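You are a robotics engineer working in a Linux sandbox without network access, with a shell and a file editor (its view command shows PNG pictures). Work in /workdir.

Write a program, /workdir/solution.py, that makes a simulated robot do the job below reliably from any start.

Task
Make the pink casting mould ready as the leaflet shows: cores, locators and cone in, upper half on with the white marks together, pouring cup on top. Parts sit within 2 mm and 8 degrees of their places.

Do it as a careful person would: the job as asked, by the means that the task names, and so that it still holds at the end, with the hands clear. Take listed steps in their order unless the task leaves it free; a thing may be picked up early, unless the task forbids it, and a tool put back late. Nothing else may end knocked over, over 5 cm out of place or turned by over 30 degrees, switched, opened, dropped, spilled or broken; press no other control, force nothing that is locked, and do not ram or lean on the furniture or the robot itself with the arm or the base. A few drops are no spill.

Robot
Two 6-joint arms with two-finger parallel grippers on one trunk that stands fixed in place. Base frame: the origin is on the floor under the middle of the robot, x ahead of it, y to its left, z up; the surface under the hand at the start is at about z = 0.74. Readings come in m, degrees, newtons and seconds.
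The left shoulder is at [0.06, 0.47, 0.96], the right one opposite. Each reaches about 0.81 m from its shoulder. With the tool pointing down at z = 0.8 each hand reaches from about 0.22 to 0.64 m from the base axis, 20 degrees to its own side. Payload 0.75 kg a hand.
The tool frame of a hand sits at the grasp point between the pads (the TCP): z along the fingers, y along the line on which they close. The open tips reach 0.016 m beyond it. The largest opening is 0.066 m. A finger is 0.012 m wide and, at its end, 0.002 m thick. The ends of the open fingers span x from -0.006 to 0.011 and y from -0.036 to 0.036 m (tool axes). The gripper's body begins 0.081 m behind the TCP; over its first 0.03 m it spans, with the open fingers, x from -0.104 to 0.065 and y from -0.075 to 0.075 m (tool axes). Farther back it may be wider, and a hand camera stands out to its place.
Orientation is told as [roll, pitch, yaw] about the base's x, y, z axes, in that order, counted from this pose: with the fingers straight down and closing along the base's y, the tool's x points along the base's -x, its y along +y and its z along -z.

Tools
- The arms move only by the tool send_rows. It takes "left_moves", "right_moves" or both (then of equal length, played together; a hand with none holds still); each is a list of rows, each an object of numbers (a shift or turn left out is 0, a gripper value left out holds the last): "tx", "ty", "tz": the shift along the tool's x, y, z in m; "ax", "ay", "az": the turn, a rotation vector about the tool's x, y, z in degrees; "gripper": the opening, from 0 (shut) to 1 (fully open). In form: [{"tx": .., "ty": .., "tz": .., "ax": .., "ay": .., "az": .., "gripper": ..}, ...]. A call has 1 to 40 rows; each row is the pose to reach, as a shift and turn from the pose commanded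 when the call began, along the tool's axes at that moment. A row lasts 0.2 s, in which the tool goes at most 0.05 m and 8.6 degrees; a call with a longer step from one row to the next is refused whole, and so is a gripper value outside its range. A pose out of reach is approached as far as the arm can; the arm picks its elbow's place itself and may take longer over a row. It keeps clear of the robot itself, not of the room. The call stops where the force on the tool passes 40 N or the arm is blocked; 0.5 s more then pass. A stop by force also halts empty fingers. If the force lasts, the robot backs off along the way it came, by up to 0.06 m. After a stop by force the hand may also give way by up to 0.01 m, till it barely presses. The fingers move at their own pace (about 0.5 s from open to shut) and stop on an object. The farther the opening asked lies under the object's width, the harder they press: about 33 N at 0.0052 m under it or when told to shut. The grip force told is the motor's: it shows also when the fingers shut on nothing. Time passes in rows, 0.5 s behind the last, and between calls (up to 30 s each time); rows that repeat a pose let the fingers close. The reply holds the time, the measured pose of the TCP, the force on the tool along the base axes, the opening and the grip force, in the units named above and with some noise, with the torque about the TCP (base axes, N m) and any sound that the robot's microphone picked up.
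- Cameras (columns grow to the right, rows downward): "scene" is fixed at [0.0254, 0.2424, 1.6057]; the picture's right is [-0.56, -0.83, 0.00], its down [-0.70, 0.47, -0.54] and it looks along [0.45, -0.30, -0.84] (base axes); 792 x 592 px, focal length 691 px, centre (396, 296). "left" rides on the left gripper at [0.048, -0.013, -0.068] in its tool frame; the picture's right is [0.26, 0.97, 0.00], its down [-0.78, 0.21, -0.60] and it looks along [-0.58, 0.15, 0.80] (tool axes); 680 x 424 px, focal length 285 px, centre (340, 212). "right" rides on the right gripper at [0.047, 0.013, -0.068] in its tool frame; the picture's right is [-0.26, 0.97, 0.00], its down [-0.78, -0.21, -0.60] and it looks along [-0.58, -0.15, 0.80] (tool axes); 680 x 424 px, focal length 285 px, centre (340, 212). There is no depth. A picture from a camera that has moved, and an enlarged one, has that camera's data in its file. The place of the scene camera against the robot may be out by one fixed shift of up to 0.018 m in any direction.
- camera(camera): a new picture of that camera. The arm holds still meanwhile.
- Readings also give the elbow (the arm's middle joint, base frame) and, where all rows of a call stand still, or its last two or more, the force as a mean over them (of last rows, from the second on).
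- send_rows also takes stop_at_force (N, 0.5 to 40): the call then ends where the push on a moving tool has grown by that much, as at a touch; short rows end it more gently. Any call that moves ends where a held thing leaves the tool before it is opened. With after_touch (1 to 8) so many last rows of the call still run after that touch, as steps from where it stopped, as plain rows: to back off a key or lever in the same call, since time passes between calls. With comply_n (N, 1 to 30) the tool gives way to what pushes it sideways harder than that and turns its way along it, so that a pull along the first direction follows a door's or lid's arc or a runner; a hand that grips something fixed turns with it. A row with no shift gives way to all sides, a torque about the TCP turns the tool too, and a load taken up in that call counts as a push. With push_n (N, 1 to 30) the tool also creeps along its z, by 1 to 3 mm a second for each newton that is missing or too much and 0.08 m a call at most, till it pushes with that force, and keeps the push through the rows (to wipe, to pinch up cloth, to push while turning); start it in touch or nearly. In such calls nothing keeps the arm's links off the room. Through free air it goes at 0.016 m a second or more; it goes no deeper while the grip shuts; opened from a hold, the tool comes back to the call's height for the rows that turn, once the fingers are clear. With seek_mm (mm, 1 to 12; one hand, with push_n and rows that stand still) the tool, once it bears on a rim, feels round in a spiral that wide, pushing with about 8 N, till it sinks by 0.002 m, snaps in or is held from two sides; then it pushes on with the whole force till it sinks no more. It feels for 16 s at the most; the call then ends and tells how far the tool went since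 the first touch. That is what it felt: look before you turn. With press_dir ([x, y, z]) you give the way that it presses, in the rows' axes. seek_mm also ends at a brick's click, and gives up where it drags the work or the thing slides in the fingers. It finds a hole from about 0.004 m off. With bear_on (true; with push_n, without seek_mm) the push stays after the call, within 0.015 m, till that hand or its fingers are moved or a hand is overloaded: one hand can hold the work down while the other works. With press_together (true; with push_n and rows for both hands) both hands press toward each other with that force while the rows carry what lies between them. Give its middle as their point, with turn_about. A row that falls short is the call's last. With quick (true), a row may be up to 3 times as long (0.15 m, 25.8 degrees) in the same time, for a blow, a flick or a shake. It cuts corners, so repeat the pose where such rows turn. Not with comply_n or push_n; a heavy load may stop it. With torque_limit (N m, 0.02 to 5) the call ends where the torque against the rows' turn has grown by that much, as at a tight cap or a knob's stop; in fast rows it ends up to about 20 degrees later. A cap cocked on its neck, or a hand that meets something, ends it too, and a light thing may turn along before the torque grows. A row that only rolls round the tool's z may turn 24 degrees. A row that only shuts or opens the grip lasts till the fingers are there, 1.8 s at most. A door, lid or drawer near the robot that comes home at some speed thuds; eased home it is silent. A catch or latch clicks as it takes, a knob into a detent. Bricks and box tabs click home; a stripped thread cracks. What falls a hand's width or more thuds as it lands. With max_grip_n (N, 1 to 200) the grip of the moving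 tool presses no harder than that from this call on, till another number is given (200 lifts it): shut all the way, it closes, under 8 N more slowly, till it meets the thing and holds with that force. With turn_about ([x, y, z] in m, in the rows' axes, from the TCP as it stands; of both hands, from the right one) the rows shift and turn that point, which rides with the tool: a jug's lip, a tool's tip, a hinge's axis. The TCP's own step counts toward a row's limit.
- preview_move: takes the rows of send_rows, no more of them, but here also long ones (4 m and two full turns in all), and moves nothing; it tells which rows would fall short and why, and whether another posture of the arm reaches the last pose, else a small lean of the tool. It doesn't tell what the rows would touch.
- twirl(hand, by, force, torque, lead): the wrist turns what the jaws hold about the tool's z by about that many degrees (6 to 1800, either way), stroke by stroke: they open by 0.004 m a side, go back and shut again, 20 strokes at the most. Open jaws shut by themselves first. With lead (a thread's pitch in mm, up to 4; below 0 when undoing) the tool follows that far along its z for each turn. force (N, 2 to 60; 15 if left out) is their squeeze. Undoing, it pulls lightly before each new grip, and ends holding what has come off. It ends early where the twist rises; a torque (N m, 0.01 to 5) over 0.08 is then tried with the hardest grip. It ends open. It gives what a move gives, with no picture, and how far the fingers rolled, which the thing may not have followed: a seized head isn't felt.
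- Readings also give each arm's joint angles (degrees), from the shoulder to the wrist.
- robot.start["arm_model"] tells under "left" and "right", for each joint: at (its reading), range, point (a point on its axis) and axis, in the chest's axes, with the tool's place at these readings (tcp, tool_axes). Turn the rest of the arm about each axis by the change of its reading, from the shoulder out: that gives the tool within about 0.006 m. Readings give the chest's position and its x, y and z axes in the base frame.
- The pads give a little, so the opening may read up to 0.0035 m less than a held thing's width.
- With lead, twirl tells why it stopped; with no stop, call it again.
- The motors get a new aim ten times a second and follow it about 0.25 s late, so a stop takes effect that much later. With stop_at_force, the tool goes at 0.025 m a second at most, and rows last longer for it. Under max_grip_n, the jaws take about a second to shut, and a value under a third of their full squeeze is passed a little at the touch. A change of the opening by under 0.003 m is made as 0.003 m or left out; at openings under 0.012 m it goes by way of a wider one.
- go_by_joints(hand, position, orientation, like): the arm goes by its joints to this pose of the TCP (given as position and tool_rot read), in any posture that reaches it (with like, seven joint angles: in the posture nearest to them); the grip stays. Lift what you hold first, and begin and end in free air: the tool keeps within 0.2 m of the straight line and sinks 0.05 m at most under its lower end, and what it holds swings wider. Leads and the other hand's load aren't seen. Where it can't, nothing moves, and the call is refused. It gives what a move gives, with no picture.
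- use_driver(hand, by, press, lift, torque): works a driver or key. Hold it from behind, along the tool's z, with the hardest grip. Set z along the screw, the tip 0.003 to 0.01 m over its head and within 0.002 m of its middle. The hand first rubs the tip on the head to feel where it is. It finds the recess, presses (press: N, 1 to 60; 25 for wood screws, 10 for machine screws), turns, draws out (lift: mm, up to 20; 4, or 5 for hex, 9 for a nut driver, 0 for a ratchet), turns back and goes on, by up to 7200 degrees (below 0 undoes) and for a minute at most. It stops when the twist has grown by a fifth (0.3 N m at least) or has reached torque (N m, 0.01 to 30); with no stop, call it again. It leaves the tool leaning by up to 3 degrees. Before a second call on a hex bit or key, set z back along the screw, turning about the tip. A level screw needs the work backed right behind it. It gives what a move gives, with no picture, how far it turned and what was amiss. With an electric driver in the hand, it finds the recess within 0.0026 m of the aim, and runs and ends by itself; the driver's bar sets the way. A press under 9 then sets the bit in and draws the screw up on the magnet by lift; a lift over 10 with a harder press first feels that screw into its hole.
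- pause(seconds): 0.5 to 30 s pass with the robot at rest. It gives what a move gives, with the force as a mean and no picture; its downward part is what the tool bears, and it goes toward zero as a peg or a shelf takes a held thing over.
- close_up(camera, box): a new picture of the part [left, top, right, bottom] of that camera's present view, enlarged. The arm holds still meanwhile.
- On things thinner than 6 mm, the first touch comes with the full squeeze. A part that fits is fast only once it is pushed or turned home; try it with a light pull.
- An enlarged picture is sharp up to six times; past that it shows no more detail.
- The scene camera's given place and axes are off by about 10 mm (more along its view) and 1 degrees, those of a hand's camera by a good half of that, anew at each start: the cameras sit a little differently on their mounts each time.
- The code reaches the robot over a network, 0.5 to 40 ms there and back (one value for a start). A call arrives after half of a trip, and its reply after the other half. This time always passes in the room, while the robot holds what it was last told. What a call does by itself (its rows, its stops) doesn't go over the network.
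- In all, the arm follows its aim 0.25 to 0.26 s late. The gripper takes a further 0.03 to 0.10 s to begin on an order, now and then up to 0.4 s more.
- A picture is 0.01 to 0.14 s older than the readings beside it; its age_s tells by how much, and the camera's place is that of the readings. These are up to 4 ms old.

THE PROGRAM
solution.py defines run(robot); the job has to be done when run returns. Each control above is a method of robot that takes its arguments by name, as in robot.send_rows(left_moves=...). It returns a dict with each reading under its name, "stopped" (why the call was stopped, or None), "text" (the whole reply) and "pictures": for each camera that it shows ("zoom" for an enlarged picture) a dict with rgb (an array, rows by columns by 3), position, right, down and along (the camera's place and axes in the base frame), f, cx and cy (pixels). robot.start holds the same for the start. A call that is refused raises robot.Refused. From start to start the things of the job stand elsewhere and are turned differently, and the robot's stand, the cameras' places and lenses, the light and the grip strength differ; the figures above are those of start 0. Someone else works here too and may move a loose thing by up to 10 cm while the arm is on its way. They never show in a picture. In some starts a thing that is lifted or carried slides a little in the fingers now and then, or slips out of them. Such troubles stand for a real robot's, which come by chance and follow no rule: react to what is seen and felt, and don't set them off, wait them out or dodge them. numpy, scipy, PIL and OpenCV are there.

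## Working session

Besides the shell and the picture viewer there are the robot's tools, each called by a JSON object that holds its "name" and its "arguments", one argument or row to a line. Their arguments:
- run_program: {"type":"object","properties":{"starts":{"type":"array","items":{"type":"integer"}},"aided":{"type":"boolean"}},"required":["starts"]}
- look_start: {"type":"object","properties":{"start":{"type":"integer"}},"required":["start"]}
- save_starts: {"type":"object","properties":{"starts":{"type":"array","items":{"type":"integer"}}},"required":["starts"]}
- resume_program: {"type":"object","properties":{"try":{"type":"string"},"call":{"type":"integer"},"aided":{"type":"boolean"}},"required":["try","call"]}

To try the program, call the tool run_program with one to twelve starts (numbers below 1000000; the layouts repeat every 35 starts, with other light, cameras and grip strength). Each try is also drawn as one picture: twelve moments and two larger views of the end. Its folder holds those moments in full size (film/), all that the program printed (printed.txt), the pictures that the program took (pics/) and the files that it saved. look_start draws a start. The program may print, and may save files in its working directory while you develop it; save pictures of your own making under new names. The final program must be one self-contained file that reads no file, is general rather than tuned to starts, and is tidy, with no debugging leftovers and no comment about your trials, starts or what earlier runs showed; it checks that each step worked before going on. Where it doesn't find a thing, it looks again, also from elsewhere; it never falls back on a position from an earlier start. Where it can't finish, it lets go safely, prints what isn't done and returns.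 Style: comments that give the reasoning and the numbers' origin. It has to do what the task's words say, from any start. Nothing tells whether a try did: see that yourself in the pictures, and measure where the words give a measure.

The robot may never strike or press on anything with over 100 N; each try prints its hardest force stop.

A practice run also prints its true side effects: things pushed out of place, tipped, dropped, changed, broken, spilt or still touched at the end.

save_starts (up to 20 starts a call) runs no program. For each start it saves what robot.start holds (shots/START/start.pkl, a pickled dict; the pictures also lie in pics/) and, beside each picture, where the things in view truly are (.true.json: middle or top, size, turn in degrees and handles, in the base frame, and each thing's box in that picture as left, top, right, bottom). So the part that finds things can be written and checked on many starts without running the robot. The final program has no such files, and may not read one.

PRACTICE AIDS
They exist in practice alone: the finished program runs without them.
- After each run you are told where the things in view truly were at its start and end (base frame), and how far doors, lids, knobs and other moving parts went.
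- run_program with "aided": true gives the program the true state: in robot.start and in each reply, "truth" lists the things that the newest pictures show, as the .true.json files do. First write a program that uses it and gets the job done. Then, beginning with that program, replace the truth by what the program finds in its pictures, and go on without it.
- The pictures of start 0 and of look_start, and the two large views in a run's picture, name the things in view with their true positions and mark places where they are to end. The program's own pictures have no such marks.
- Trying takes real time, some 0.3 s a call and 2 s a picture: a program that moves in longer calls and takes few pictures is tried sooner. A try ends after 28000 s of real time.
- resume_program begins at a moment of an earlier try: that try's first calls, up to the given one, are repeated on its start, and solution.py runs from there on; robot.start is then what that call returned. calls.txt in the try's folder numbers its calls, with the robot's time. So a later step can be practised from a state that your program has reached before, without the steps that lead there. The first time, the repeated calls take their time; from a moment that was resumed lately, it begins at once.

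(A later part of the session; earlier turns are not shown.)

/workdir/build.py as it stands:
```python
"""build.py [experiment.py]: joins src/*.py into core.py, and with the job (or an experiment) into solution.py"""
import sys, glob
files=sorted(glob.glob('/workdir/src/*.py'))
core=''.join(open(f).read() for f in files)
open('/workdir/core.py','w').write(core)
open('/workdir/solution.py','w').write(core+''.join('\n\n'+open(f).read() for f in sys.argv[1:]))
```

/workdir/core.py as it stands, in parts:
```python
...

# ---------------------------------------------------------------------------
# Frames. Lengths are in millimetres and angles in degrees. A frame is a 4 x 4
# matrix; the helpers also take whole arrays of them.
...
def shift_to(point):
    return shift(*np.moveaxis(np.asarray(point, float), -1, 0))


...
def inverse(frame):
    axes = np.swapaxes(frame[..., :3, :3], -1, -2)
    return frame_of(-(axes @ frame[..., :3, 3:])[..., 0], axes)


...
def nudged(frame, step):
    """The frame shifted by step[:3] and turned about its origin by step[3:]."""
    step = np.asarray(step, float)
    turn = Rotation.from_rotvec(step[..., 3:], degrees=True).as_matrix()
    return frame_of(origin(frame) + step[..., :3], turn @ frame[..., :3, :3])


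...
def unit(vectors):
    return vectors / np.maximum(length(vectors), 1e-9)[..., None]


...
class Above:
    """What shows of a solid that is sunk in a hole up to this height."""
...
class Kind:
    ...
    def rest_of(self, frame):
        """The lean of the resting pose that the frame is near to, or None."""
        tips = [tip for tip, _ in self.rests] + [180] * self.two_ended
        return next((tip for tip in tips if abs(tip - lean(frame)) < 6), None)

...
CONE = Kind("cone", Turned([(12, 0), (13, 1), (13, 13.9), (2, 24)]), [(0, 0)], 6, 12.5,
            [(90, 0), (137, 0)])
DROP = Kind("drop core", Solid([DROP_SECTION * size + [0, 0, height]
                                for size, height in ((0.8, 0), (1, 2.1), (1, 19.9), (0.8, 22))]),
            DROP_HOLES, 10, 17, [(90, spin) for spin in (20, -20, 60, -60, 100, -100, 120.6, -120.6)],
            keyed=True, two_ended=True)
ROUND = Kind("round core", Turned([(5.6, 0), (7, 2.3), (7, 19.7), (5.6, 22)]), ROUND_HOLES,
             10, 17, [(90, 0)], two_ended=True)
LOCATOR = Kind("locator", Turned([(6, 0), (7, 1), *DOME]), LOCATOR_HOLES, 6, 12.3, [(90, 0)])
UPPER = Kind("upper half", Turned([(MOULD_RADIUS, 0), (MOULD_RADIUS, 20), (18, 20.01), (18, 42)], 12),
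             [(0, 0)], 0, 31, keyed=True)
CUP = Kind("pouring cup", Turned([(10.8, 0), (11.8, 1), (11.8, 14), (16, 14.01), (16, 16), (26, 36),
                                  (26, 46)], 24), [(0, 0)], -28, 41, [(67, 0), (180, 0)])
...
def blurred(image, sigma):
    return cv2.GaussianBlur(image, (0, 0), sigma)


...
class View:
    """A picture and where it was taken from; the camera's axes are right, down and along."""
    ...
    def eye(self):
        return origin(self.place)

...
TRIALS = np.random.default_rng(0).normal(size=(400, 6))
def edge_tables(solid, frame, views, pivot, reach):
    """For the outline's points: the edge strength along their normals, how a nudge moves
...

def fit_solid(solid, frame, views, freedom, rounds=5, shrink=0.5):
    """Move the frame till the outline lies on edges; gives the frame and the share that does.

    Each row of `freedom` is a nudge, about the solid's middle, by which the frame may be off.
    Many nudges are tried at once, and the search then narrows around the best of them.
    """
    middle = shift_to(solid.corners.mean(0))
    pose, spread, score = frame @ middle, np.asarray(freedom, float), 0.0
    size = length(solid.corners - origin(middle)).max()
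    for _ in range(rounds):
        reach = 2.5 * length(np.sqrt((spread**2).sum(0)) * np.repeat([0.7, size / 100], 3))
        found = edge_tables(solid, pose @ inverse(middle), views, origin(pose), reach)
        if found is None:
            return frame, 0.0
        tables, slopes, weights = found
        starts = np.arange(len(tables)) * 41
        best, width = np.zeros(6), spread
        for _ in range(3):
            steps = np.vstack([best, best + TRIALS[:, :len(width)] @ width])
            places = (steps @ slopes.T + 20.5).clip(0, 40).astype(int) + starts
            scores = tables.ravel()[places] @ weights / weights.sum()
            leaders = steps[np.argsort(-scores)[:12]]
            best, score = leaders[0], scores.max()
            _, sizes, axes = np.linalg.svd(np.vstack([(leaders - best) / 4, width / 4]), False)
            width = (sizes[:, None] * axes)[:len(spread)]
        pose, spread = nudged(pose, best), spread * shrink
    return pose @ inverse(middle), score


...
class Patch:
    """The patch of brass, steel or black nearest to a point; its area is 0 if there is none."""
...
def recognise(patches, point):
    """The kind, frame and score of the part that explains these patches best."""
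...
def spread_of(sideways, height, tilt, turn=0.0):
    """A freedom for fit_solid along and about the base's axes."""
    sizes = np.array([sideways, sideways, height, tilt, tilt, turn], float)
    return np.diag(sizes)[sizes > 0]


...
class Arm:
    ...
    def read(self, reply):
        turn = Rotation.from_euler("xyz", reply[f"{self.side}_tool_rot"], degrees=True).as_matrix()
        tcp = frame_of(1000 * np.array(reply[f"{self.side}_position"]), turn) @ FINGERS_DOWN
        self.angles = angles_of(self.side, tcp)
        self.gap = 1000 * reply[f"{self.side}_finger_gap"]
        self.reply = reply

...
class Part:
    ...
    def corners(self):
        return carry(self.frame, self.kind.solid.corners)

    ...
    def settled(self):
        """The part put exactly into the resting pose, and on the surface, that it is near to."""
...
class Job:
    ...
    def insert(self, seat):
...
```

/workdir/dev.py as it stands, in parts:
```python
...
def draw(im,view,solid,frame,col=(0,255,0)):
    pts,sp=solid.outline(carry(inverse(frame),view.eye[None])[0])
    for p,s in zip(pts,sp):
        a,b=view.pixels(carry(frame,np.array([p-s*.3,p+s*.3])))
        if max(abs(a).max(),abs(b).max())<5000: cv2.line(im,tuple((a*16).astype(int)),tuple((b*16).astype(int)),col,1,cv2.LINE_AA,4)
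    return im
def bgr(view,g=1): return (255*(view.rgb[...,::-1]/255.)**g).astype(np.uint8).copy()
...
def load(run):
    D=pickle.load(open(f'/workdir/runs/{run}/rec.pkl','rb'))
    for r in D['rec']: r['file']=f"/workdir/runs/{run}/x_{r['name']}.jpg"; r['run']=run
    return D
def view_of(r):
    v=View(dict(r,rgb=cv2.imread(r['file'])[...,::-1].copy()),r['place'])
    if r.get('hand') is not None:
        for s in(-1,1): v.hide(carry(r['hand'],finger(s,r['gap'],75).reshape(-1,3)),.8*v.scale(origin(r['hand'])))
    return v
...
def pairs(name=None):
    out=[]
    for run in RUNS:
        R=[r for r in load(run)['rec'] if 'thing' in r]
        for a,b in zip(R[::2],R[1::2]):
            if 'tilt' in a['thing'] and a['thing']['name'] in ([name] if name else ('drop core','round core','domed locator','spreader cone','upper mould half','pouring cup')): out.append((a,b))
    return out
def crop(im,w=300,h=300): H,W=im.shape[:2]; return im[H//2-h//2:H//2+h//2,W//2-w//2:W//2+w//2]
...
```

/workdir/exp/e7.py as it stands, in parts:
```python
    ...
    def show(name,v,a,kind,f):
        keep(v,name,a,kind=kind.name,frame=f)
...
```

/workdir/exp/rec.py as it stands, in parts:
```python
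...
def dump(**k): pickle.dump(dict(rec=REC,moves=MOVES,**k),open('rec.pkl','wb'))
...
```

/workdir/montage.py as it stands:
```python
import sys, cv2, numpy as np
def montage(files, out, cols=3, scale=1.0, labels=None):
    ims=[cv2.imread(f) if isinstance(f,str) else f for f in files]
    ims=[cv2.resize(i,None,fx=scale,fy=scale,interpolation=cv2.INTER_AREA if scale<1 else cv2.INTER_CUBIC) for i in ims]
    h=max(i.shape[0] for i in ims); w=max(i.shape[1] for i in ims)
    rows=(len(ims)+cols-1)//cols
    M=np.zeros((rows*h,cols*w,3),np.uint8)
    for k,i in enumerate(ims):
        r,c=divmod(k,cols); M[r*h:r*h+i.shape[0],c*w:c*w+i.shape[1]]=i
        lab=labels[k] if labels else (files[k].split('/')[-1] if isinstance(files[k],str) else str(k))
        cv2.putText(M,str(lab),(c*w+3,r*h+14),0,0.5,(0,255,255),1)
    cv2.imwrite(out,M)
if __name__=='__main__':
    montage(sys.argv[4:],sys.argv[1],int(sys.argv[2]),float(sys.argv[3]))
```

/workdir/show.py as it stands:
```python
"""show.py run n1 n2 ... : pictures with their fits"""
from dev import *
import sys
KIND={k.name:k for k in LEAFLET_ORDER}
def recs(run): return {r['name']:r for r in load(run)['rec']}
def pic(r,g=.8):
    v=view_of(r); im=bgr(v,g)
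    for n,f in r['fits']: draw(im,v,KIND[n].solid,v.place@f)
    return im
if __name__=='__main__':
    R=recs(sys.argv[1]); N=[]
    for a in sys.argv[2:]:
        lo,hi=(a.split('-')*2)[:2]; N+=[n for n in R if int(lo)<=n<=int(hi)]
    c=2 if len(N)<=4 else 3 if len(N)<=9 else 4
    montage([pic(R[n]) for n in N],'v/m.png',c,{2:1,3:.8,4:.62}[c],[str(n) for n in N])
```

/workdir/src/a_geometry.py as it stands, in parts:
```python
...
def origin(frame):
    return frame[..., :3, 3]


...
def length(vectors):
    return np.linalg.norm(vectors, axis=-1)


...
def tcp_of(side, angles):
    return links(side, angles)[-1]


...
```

View /workdir/v/m.png

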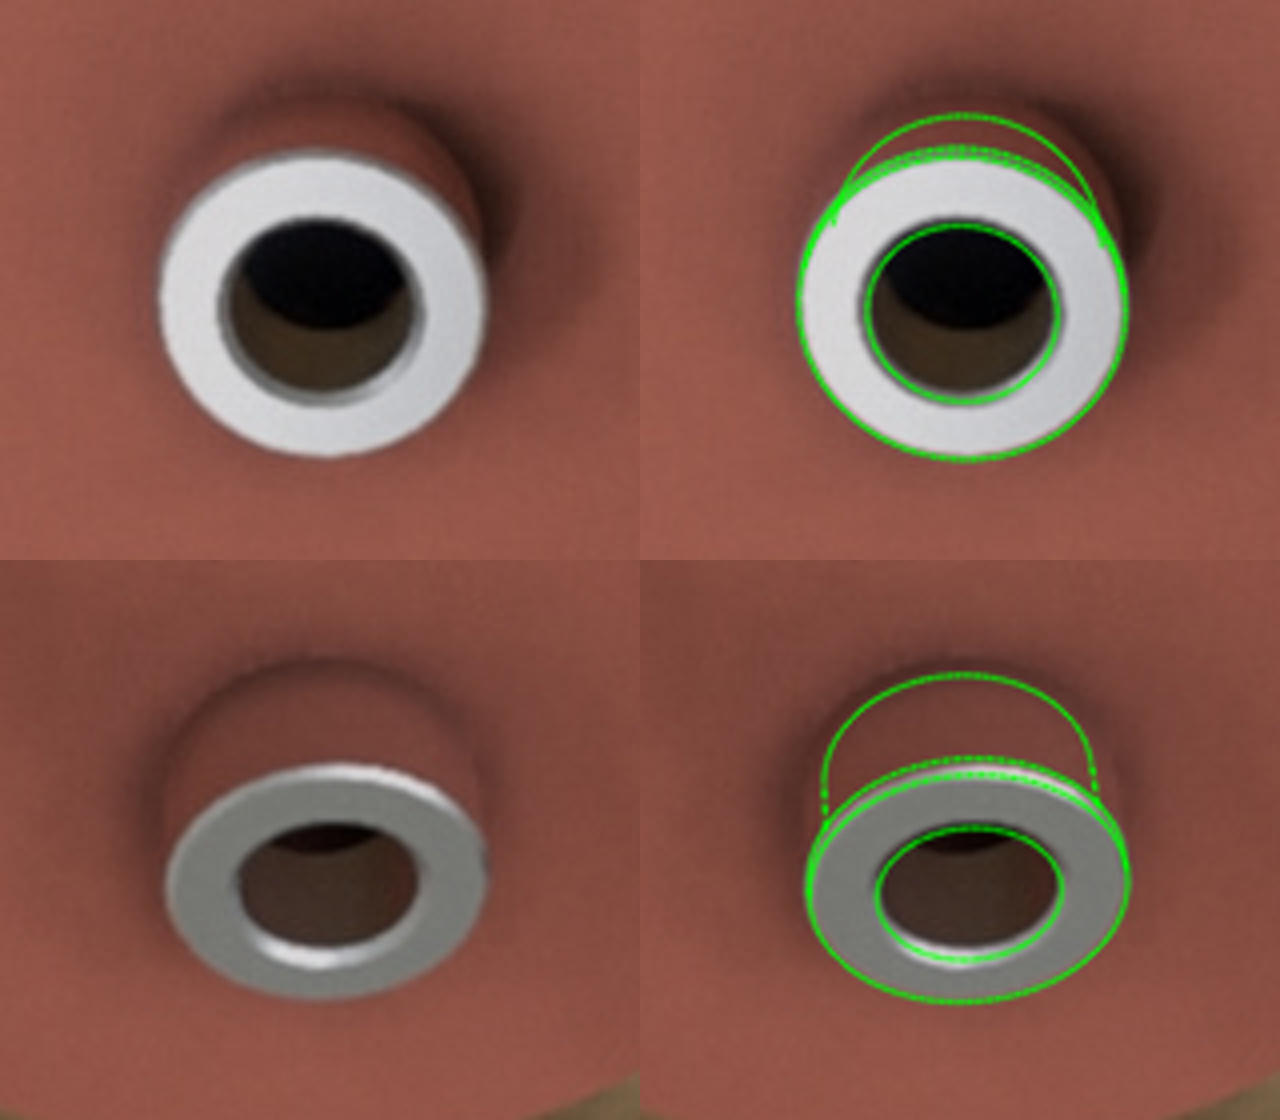

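```bash
cd /workdir && cat > exp/mv1.py <<'E'
import sys; sys.path.insert(0,'/workdir')
from dev import *
M=[m for run in sys.argv[1:] for m in load(run)['moves']]
rows=[]
last={}
for m in M:
    prev=last.get(m['side']); last[m['side']]=m
    if not m['free'] or prev is None or m['load']: continue
    st=m['goal']-m['before']; e=m['got']-m['goal']
    J=[length(origin(tcp_of(m['side'],m['got']+np.eye(6)[j]))-origin(tcp_of(m['side'],m['got']))) for j in range(6)]
    for j in range(5): rows.append((j,abs(st[j])*J[j],e[j]*J[j]*(m['way'][j] or 1),m['way'][j],prev['way'][j],m['way'][j]*prev['way'][j],not prev['free']))
rows=np.array(rows)
for j in range(5):
    print('joint',j)
    r=rows[(rows[:,0]==j)&(rows[:,6]==0)]
    s=r[r[:,3]==0]; print('   stay n',len(s),'rms %.2f'%np.sqrt((s[:,2]**2).mean()))
    for lo,hi in((0,1),(1,2),(2,5),(5,15),(15,60),(60,999)):
        out=''
        for name,sel in(('same',r[:,5]>0),('from stay',r[:,4]==0),('reverse',r[:,5]<0)):
            s=r[sel&(r[:,3]!=0)&(r[:,1]>=lo)&(r[:,1]<hi)]
            out+='  %s n%3d %5.2f+-%.2f'%(name,len(s),np.median(s[:,2]),s[:,2].std()) if len(s)>2 else ' '*28
        print('   %3d-%3d'%(lo,hi),out)
E
python exp/mv1.py 012_start3 012_start2 011_start18 011_start31
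```

```text
Traceback (most recent call last):
  File "/workdir/exp/mv1.py", line 8, in <module>
    if not m['free'] or prev is None or m['load']: continue
           ~^^^^^^^^
KeyError: 'free'
```

```bash
cd /workdir && python exp/mv1.py 012_start3 012_start2
```

```text
joint 0
   stay n 92 rms 0.53
     0-  1   same n 57  0.12+-0.51  from stay n 17  0.07+-0.55  reverse n 65  0.06+-0.60
     1-  2   same n 26  0.12+-0.72                              reverse n 45  0.02+-0.93
     2-  5   same n  4 -0.64+-1.39  from stay n  4 -0.67+-0.81  reverse n 20  0.47+-1.18
     5- 15   same n 16 -0.01+-0.75  from stay n  7  0.31+-0.73  reverse n 39  0.30+-1.00
    15- 60   same n 51 -0.16+-0.76  from stay n 13 -0.32+-0.71  reverse n 61 -0.10+-0.78
    60-999   same n114  0.13+-0.77  from stay n101  0.04+-0.95  reverse n310 -0.08+-0.84
joint 1
   stay n 21 rms 0.49
     0-  1   same n 21 -0.08+-0.98                              reverse n 20 -0.34+-1.43
     1-  2   same n 29  0.20+-1.05                              reverse n 19  0.24+-1.93
     2-  5   same n 27  0.47+-1.50                              reverse n 29 -0.61+-1.69
     5- 15   same n 40  0.07+-2.51                              reverse n 38 -0.54+-1.97
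    15- 60   same n170 -0.22+-2.95  from stay n  4 -0.33+-1.74  reverse n168 -0.07+-2.29
    60-999   same n166 -0.11+-1.71                              reverse n288 -0.15+-2.01
joint 2
   stay n 30 rms 0.91
     0-  1   same n 21  0.15+-1.72  from stay n  5  2.97+-1.71  reverse n 12  0.64+-2.20
     1-  2   same n 30  0.18+-2.14  from stay n  3 -0.28+-2.22  reverse n 34 -0.33+-1.95
     2-  5   same n 27  0.56+-1.99                              reverse n 47  0.04+-2.10
     5- 15   same n 51  0.02+-1.97  from stay n  3 -2.73+-1.64  reverse n106 -0.05+-1.99
    15- 60   same n 72 -0.03+-1.84                              reverse n 81  0.18+-2.12
    60-999   same n223 -0.55+-2.23                              reverse n297 -0.59+-2.10
joint 3
   stay n 178 rms 0.41
     0-  1   same n 28  0.25+-0.58  from stay n  8  0.16+-0.48  reverse n 45  0.18+-0.43
     1-  2   same n 40  0.16+-0.42  from stay n  9 -0.16+-0.65  reverse n 26  0.28+-0.62
     2-  5   same n 72 -0.26+-0.51  from stay n 16  0.13+-0.44  reverse n 51  0.22+-0.52
     5- 15   same n 45  0.11+-0.51  from stay n 12  0.38+-0.80  reverse n 59  0.13+-0.71
    15- 60   same n 99 -0.01+-0.66  from stay n  7 -0.14+-0.34  reverse n159 -0.12+-0.62
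    60-999   same n 62 -0.15+-0.67  from stay n  4 -0.20+-0.44  reverse n124 -0.13+-0.61
joint 4
   stay n 136 rms 0.69
     0-  1   same n  5  0.00+-0.54                              reverse n 15  0.46+-0.84
     1-  2   same n 26  0.01+-0.82                              reverse n  9  0.12+-0.54
     2-  5   same n 29  0.37+-1.09                              reverse n 17  0.35+-0.64
     5- 15   same n 60  0.14+-0.83  from stay n 18 -0.56+-0.75  reverse n 68  0.01+-0.81
    15- 60   same n199  0.04+-0.81                              reverse n200 -0.09+-0.86
    60-999   same n 88 -0.05+-0.99                              reverse n169 -0.18+-0.72
```

```bash
cd /workdir && cat t1.py; python - <<'E'
from dev import *
D=load('010_start13'); print(D.keys()); r=[r for r in D['rec'] if 'thing' in r][0]; print({k:(v if k not in('truth',) else '...') for k,v in r.items()})
print([r['name'] for r in D['rec']])
E
```

```text
from dev import *
import sys
KN={'drop core':DROP,'round core':ROUND,'domed locator':LOCATOR,'spreader cone':CONE,'pouring cup':CUP}
rng=np.random.default_rng(int(sys.argv[1])); S={}; ims=[]; L=[]; t0=time.time()
for a,b in pairs():
    t=a['thing']
    if t['name'] not in KN: continue
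    c=np.array(t['centre'])*1000; p=np.r_[c[:2]+rng.normal(size=2)*4,762]
    V=[view_of(a),view_of(b)]; P=[Patch(V[0],p)]
    if P[0].area: p=meeting_point(P,p)
    P.append(Patch(V[1],p)); P=[q for q in P if q.area]
    k,f,sc=recognise(P,p) if P else (None,None,0)
    l=f is not None and lean(f); l=min(l,180-l) if k and k.two_ended else l; tt=min(t['tilt'],180-t['tilt']) if k and k.two_ended else t['tilt']
    ok=k is KN[t['name']] and abs(l-tt)<4
    S.setdefault(t['name'],[]).append((sc,l-tt))
    if not ok or sc<.5:
        print(a['run'],a['name'],t['name'],t['tilt'],'->',k and k.name,'%.0f %.2f'%(l,sc),[round(q.area) for q in P],'angle %.0f'%angle_between(V[0].eye-c,V[1].eye-c))
        for v in V: ims.append(crop(draw(bgr(v,.8),v,k.solid,f) if k else bgr(v),400,380)); L.append(a['run'][4:]+a['name'])
    elif tt>5: print('   ok',a['run'],t['name'],tt,'%.0f %.2f'%(l,sc))
for n,s in S.items(): s=np.array(s); print(n,len(s),np.percentile(s[:,0],[5,50,95]),np.percentile(abs(s[:,1]),[50,90]))
print(time.time()-t0)
montage(ims[:48],'v/m.png',8,.5,L)
dict_keys(['rec', 'moves', 'cal', 'mounts', 'things'])
{'name': 'p0_0', 'f': 1072.9, 'cx': np.float64(264.1), 'cy': np.float64(417.5), 'place': array([[  0.71,   0.57,   0.41, 379.77],
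       [  0.71,  -0.56,  -0.43, 265.64],
       [ -0.01,   0.6 ,  -0.8 , 902.03],
       [  0.  ,   0.  ,   0.  ,   1.  ]]), 'hand': array([[ -0.5 ,   0.86,   0.  , 420.25],
       [  0.86,   0.5 ,  -0.01, 231.15],
       [ -0.01,  -0.  ,  -1.  , 810.15],
       [  0.  ,   0.  ,   0.  ,   1.  ]]), 'gap': 66.0, 'side': 'left', 'angles': array([-33.77,  26.68,   8.68,   0.65,  53.18,  25.14]), 'truth': '...', 'thing': {'name': 'round core', 'centre': [0.434, 0.224, 0.763], 'size': [0.014, 0.014, 0.022], 'yaw': 164.0, 'tilt': 0, 'foot_top_z': [0.752, 0.774]}, 'file': '/workdir/runs/010_start13/x_p0_0.jpg', 'run': '010_start13'}
['s0', 's1', 's2', 's3', 's4', 's5', 'm6', 'm7', 'm8', 'm9', 's10', 's11', 's12', 's13', 's14', 's15', 'm16', 'm17', 'm18', 'm19', 'p0_0', 'p0_1', 'p1_0', 'p1_1', 'p2_0', 'p2_1', 'p3_0', 'p3_1', 'p4_0', 'p4_1', 'p5_0', 'p5_1', 'p6_0', 'p6_1', 'p7_0', 'p7_1', 'p8_0', 'p8_1', 'p9_0', 'p9_1', 'p10_0', 'p10_1', 'p11_0', 'p11_1', 'p12_0', 'p12_1', 'p13_0', 'p13_1']
```

```bash
cd /workdir && python - <<'E'
import re
p='src/c_vision.py'; s=open(p).read()
old=s[s.index('def fit_solid('):s.index('# ---------------------------------------------------------------------------\n# The lower half. Its frame')]
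new='''def fit_solid(solid, frame, views, freedom, rounds=5, shrink=0.5, caution=0.005):
    """Move the frame till the outline lies on edges; gives the frame and the share that does.

    Each row of `freedom` is a nudge, about the solid's middle, by which the frame may be off.
    Many nudges are tried at once, and the search then narrows around the best of them. Using up
    a row costs `caution` of the score, so the frame stays put in ways that the views don't show.
    """
    middle = shift_to(solid.corners.mean(0))
    pose, spread, score = frame @ middle, np.asarray(freedom, float), 0.0
    size = length(solid.corners - origin(middle)).max()
    in_rows, gone = np.linalg.pinv(spread), np.zeros(6)
    for _ in range(rounds):
        reach = 2.5 * length(np.sqrt((spread**2).sum(0)) * np.repeat([0.7, size / 100], 3))
        found = edge_tables(solid, pose @ inverse(middle), views, origin(pose), reach)
        if found is None:
            return frame, 0.0
        tables, slopes, weights = found
        starts = np.arange(len(tables)) * 41
        best, width = np.zeros(6), spread
        for _ in range(3):
            steps = np.vstack([best, best + TRIALS[:, :len(width)] @ width])
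            places = (steps @ slopes.T + 20.5).clip(0, 40).astype(int) + starts
            scores = tables.ravel()[places] @ weights / weights.sum()
            order = np.argsort(caution * length((gone + steps) @ in_rows)**2 - scores)
            best, score = steps[order[0]], scores[order[0]]
            rivals = steps[order[:12]] - best
            _, sizes, axes = np.linalg.svd(np.vstack([rivals, width]) / 4, False)
            width = (sizes[:, None] * axes)[:len(spread)]
        pose, spread, gone = nudged(pose, best), spread * shrink, gone + best
    return pose @ inverse(middle), score


'''
s=s.replace(old,new); open(p,'w').write(s)
p='src/b_shapes.py'; s=open(p).read()
s=s.replace('(18, 20.01), (18, 42)], 12)','(21.7, 20.01), (21.7, 42)], 13.3)'); open(p,'w').write(s)
E
python build.py exp/dbg.py
cat > exp/bias.py <<'E'
import sys; sys.path.insert(0,'/workdir')
from dev import *
import core
KN={'drop core':DROP,'round core':ROUND,'domed locator':LOCATOR,'spreader cone':CONE,'pouring cup':CUP}
def lin_edges(self,width):
    if 0 not in self.edge_maps:
        im=blurred(self.rgb.astype(np.float32),1.1); base=blurred(im,SIG)+20
        down,right=(g/base for g in np.gradient(im,axis=(0,1)))
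        xx, yy, xy = (right * right).sum(2), (down * down).sum(2), (right * down).sum(2)
        around = blurred(xx + yy, 2.5) + 0.012**2
        self.edge_maps[0] = np.dstack([xx - yy, 2 * xy]) / around[..., None] / 2
    if width not in self.edge_maps:
        self.edge_maps[width] = blurred(self.edge_maps[0], width) * np.hypot(1, width / 1.2)
    return self.edge_maps[width]
if not os.path.exists('v/pairfits.pkl'):
    out=[]
    for a,b in pairs():
        t=a['thing']
        if t['name'] not in KN or t['tilt']>3: continue
        p=np.array(t['centre'])*1000; V=[view_of(a),view_of(b)]; P=[q for q in (Patch(v,p) for v in V) if q.area]
        if len(P)<2: continue
        k,f,sc=recognise(P,p)
        if k is KN[t['name']] and k.rest_of(f) is not None: out.append((a,b,t['name'],Part(k,f).settled().frame))
    pickle.dump(out,open('v/pairfits.pkl','wb'))
F=pickle.load(open('v/pairfits.pkl','rb'))
for mode in sys.argv[1:]:
    if mode!='log': SIG=float(mode); View.edges=lin_edges
    S={}
    for a,b,name,f in F:
        k=KN[name]; V=[view_of(a),view_of(b)]
        f,sc=fit_solid(k.solid,f,V,spread_of(1,1,1,3*k.keyed),5,.6,0)
        for v in V:
            mid=Part(k,f).middle; d=length(v.eye-mid)
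            g,s=fit_solid(k.solid,f,[v],np.c_[np.array([v.place[:3,0]*.4,v.place[:3,1]*.4,unit(v.eye-mid)*3]),np.zeros((3,3))],6,.6,0)
            S.setdefault(name,[]).append((100*(origin(g)-origin(f))@unit(v.eye-mid)/d,s))
    print(mode)
    for n,s in S.items(): s=np.array(s); print('  %-14s n %d size%% %s score %s'%(n,len(s),np.percentile(s[:,0],[10,50,90]),np.percentile(s[:,1],[5,50])))
E
time python exp/bias.py log 4 8
```

```text
log
  round core     n 78 size% [-0.33  0.24  0.69] score [0.7  0.83]
  drop core      n 70 size% [-0.14  0.57  1.05] score [0.61 0.71]
  domed locator  n 48 size% [-1.25 -0.75 -0.07] score [0.75 0.91]
  pouring cup    n 14 size% [-0.    0.38  0.55] score [0.67 0.72]
  spreader cone  n 8 size% [-0.22  0.11  0.34] score [0.85 0.9 ]
4
  round core     n 78 size% [-0.53  0.07  0.61] score [0.68 0.83]
  drop core      n 70 size% [-0.09  0.59  1.1 ] score [0.63 0.72]
  domed locator  n 48 size% [-1.1  -0.49  0.03] score [0.75 0.92]
  pouring cup    n 14 size% [-0.08  0.4   0.6 ] score [0.65 0.69]
  spreader cone  n 8 size% [-0.27 -0.03  0.28] score [0.85 0.9 ]
8
  round core     n 78 size% [-0.44  0.12  0.69] score [0.69 0.82]
  drop core      n 70 size% [-0.03  0.54  1.03] score [0.63 0.72]
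  domed locator  n 48 size% [-0.96 -0.44  0.19] score [0.75 0.92]
  pouring cup    n 14 size% [-0.08  0.37  0.59] score [0.64 0.68]
  spreader cone  n 8 size% [-0.21 -0.01  0.3 ] score [0.85 0.9 ]
real	1m15.748s
user	1m55.740s
sys	0m0.363s
```

```bash
cd /workdir && cat > exp/loc1.py <<'E'
import sys; sys.path.insert(0,'/workdir')
from show import *
R=recs('012_start3')
ims=[];L=[]
for n in [425,429,445,682,489]:
    r=R[n]; v=view_of(r); f=v.place@r['fits'][0][1]
    seat=min((r['mould']@s for s in LOCATOR.seats),key=lambda s:length(origin(s)-origin(f)))
    if n in (445,682): f=seat
    im=bgr(v,.6); ims.append(im.copy()); draw(im,v,LOCATOR.solid,f); ims.append(im); L+=[str(n)]*2
    mid=Part(LOCATOR,f).middle
    for sunk in(-1,7):
      for c in (0,.005,.02):
        g,s=fit_solid(Above(LOCATOR.solid,sunk),f,[v],spread_of(1,1,0),6,.6,c); print(n,sunk,c,origin(g)-origin(f),'%.2f'%s)
montage([crop(i,500,420) for i in ims[2:8]],'v/m.png',3,1,L[2:8])
E
python exp/loc1.py
```

```text
425 -1 0 [ 0.02  0.   -0.01] 0.92
425 -1 0.005 [-0.02 -0.02 -0.01] 0.92
425 -1 0.02 [-0.   -0.04 -0.01] 0.92
425 7 0 [ 1.11  0.54 -1.36] 0.91
425 7 0.005 [ 0.03 -0.09  0.01] 0.90
425 7 0.02 [ 0.05 -0.09  0.01] 0.90
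429 -1 0 [ 0.05  0.09 -0.13] 0.86
429 -1 0.005 [ 0.04  0.07 -0.08] 0.86
429 -1 0.02 [ 0.05  0.09 -0.16] 0.86
429 7 0 [ 1.24  2.37 -3.  ] 0.81
429 7 0.005 [ 0.3   0.54 -0.73] 0.79
429 7 0.02 [ 0.03 -0.02 -0.01] 0.78
445 -1 0 [ 1.98  3.59 -4.43] 0.43
445 -1 0.005 [ 0.58  0.82 -0.95] 0.39
445 -1 0.02 [ 0.6   0.77 -0.89] 0.39
445 7 0 [ 0.74  1.16 -1.39] 0.81
445 7 0.005 [0.24 0.03 0.01] 0.80
445 7 0.02 [ 0.26  0.1  -0.04] 0.81
682 -1 0 [ 0.87  1.87 -1.83] 0.42
682 -1 0.005 [ 0.78  1.73 -1.64] 0.41
682 -1 0.02 [-0.18 -0.36  0.77] 0.36
682 7 0 [ 1.26  2.66 -2.76] 0.90
682 7 0.005 [ 0.24  0.61 -0.35] 0.87
682 7 0.02 [0.09 0.27 0.06] 0.88
489 -1 0 [-0.01 -0.01  0.04] 0.88
489 -1 0.005 [ 0.    0.02 -0.07] 0.88
489 -1 0.02 [-0.01  0.01  0.02] 0.88
489 7 0 [-0.02  0.06 -0.08] 0.71
489 7 0.005 [-0.03 -0.    0.01] 0.72
489 7 0.02 [-0.16 -0.12  0.1 ] 0.72
```

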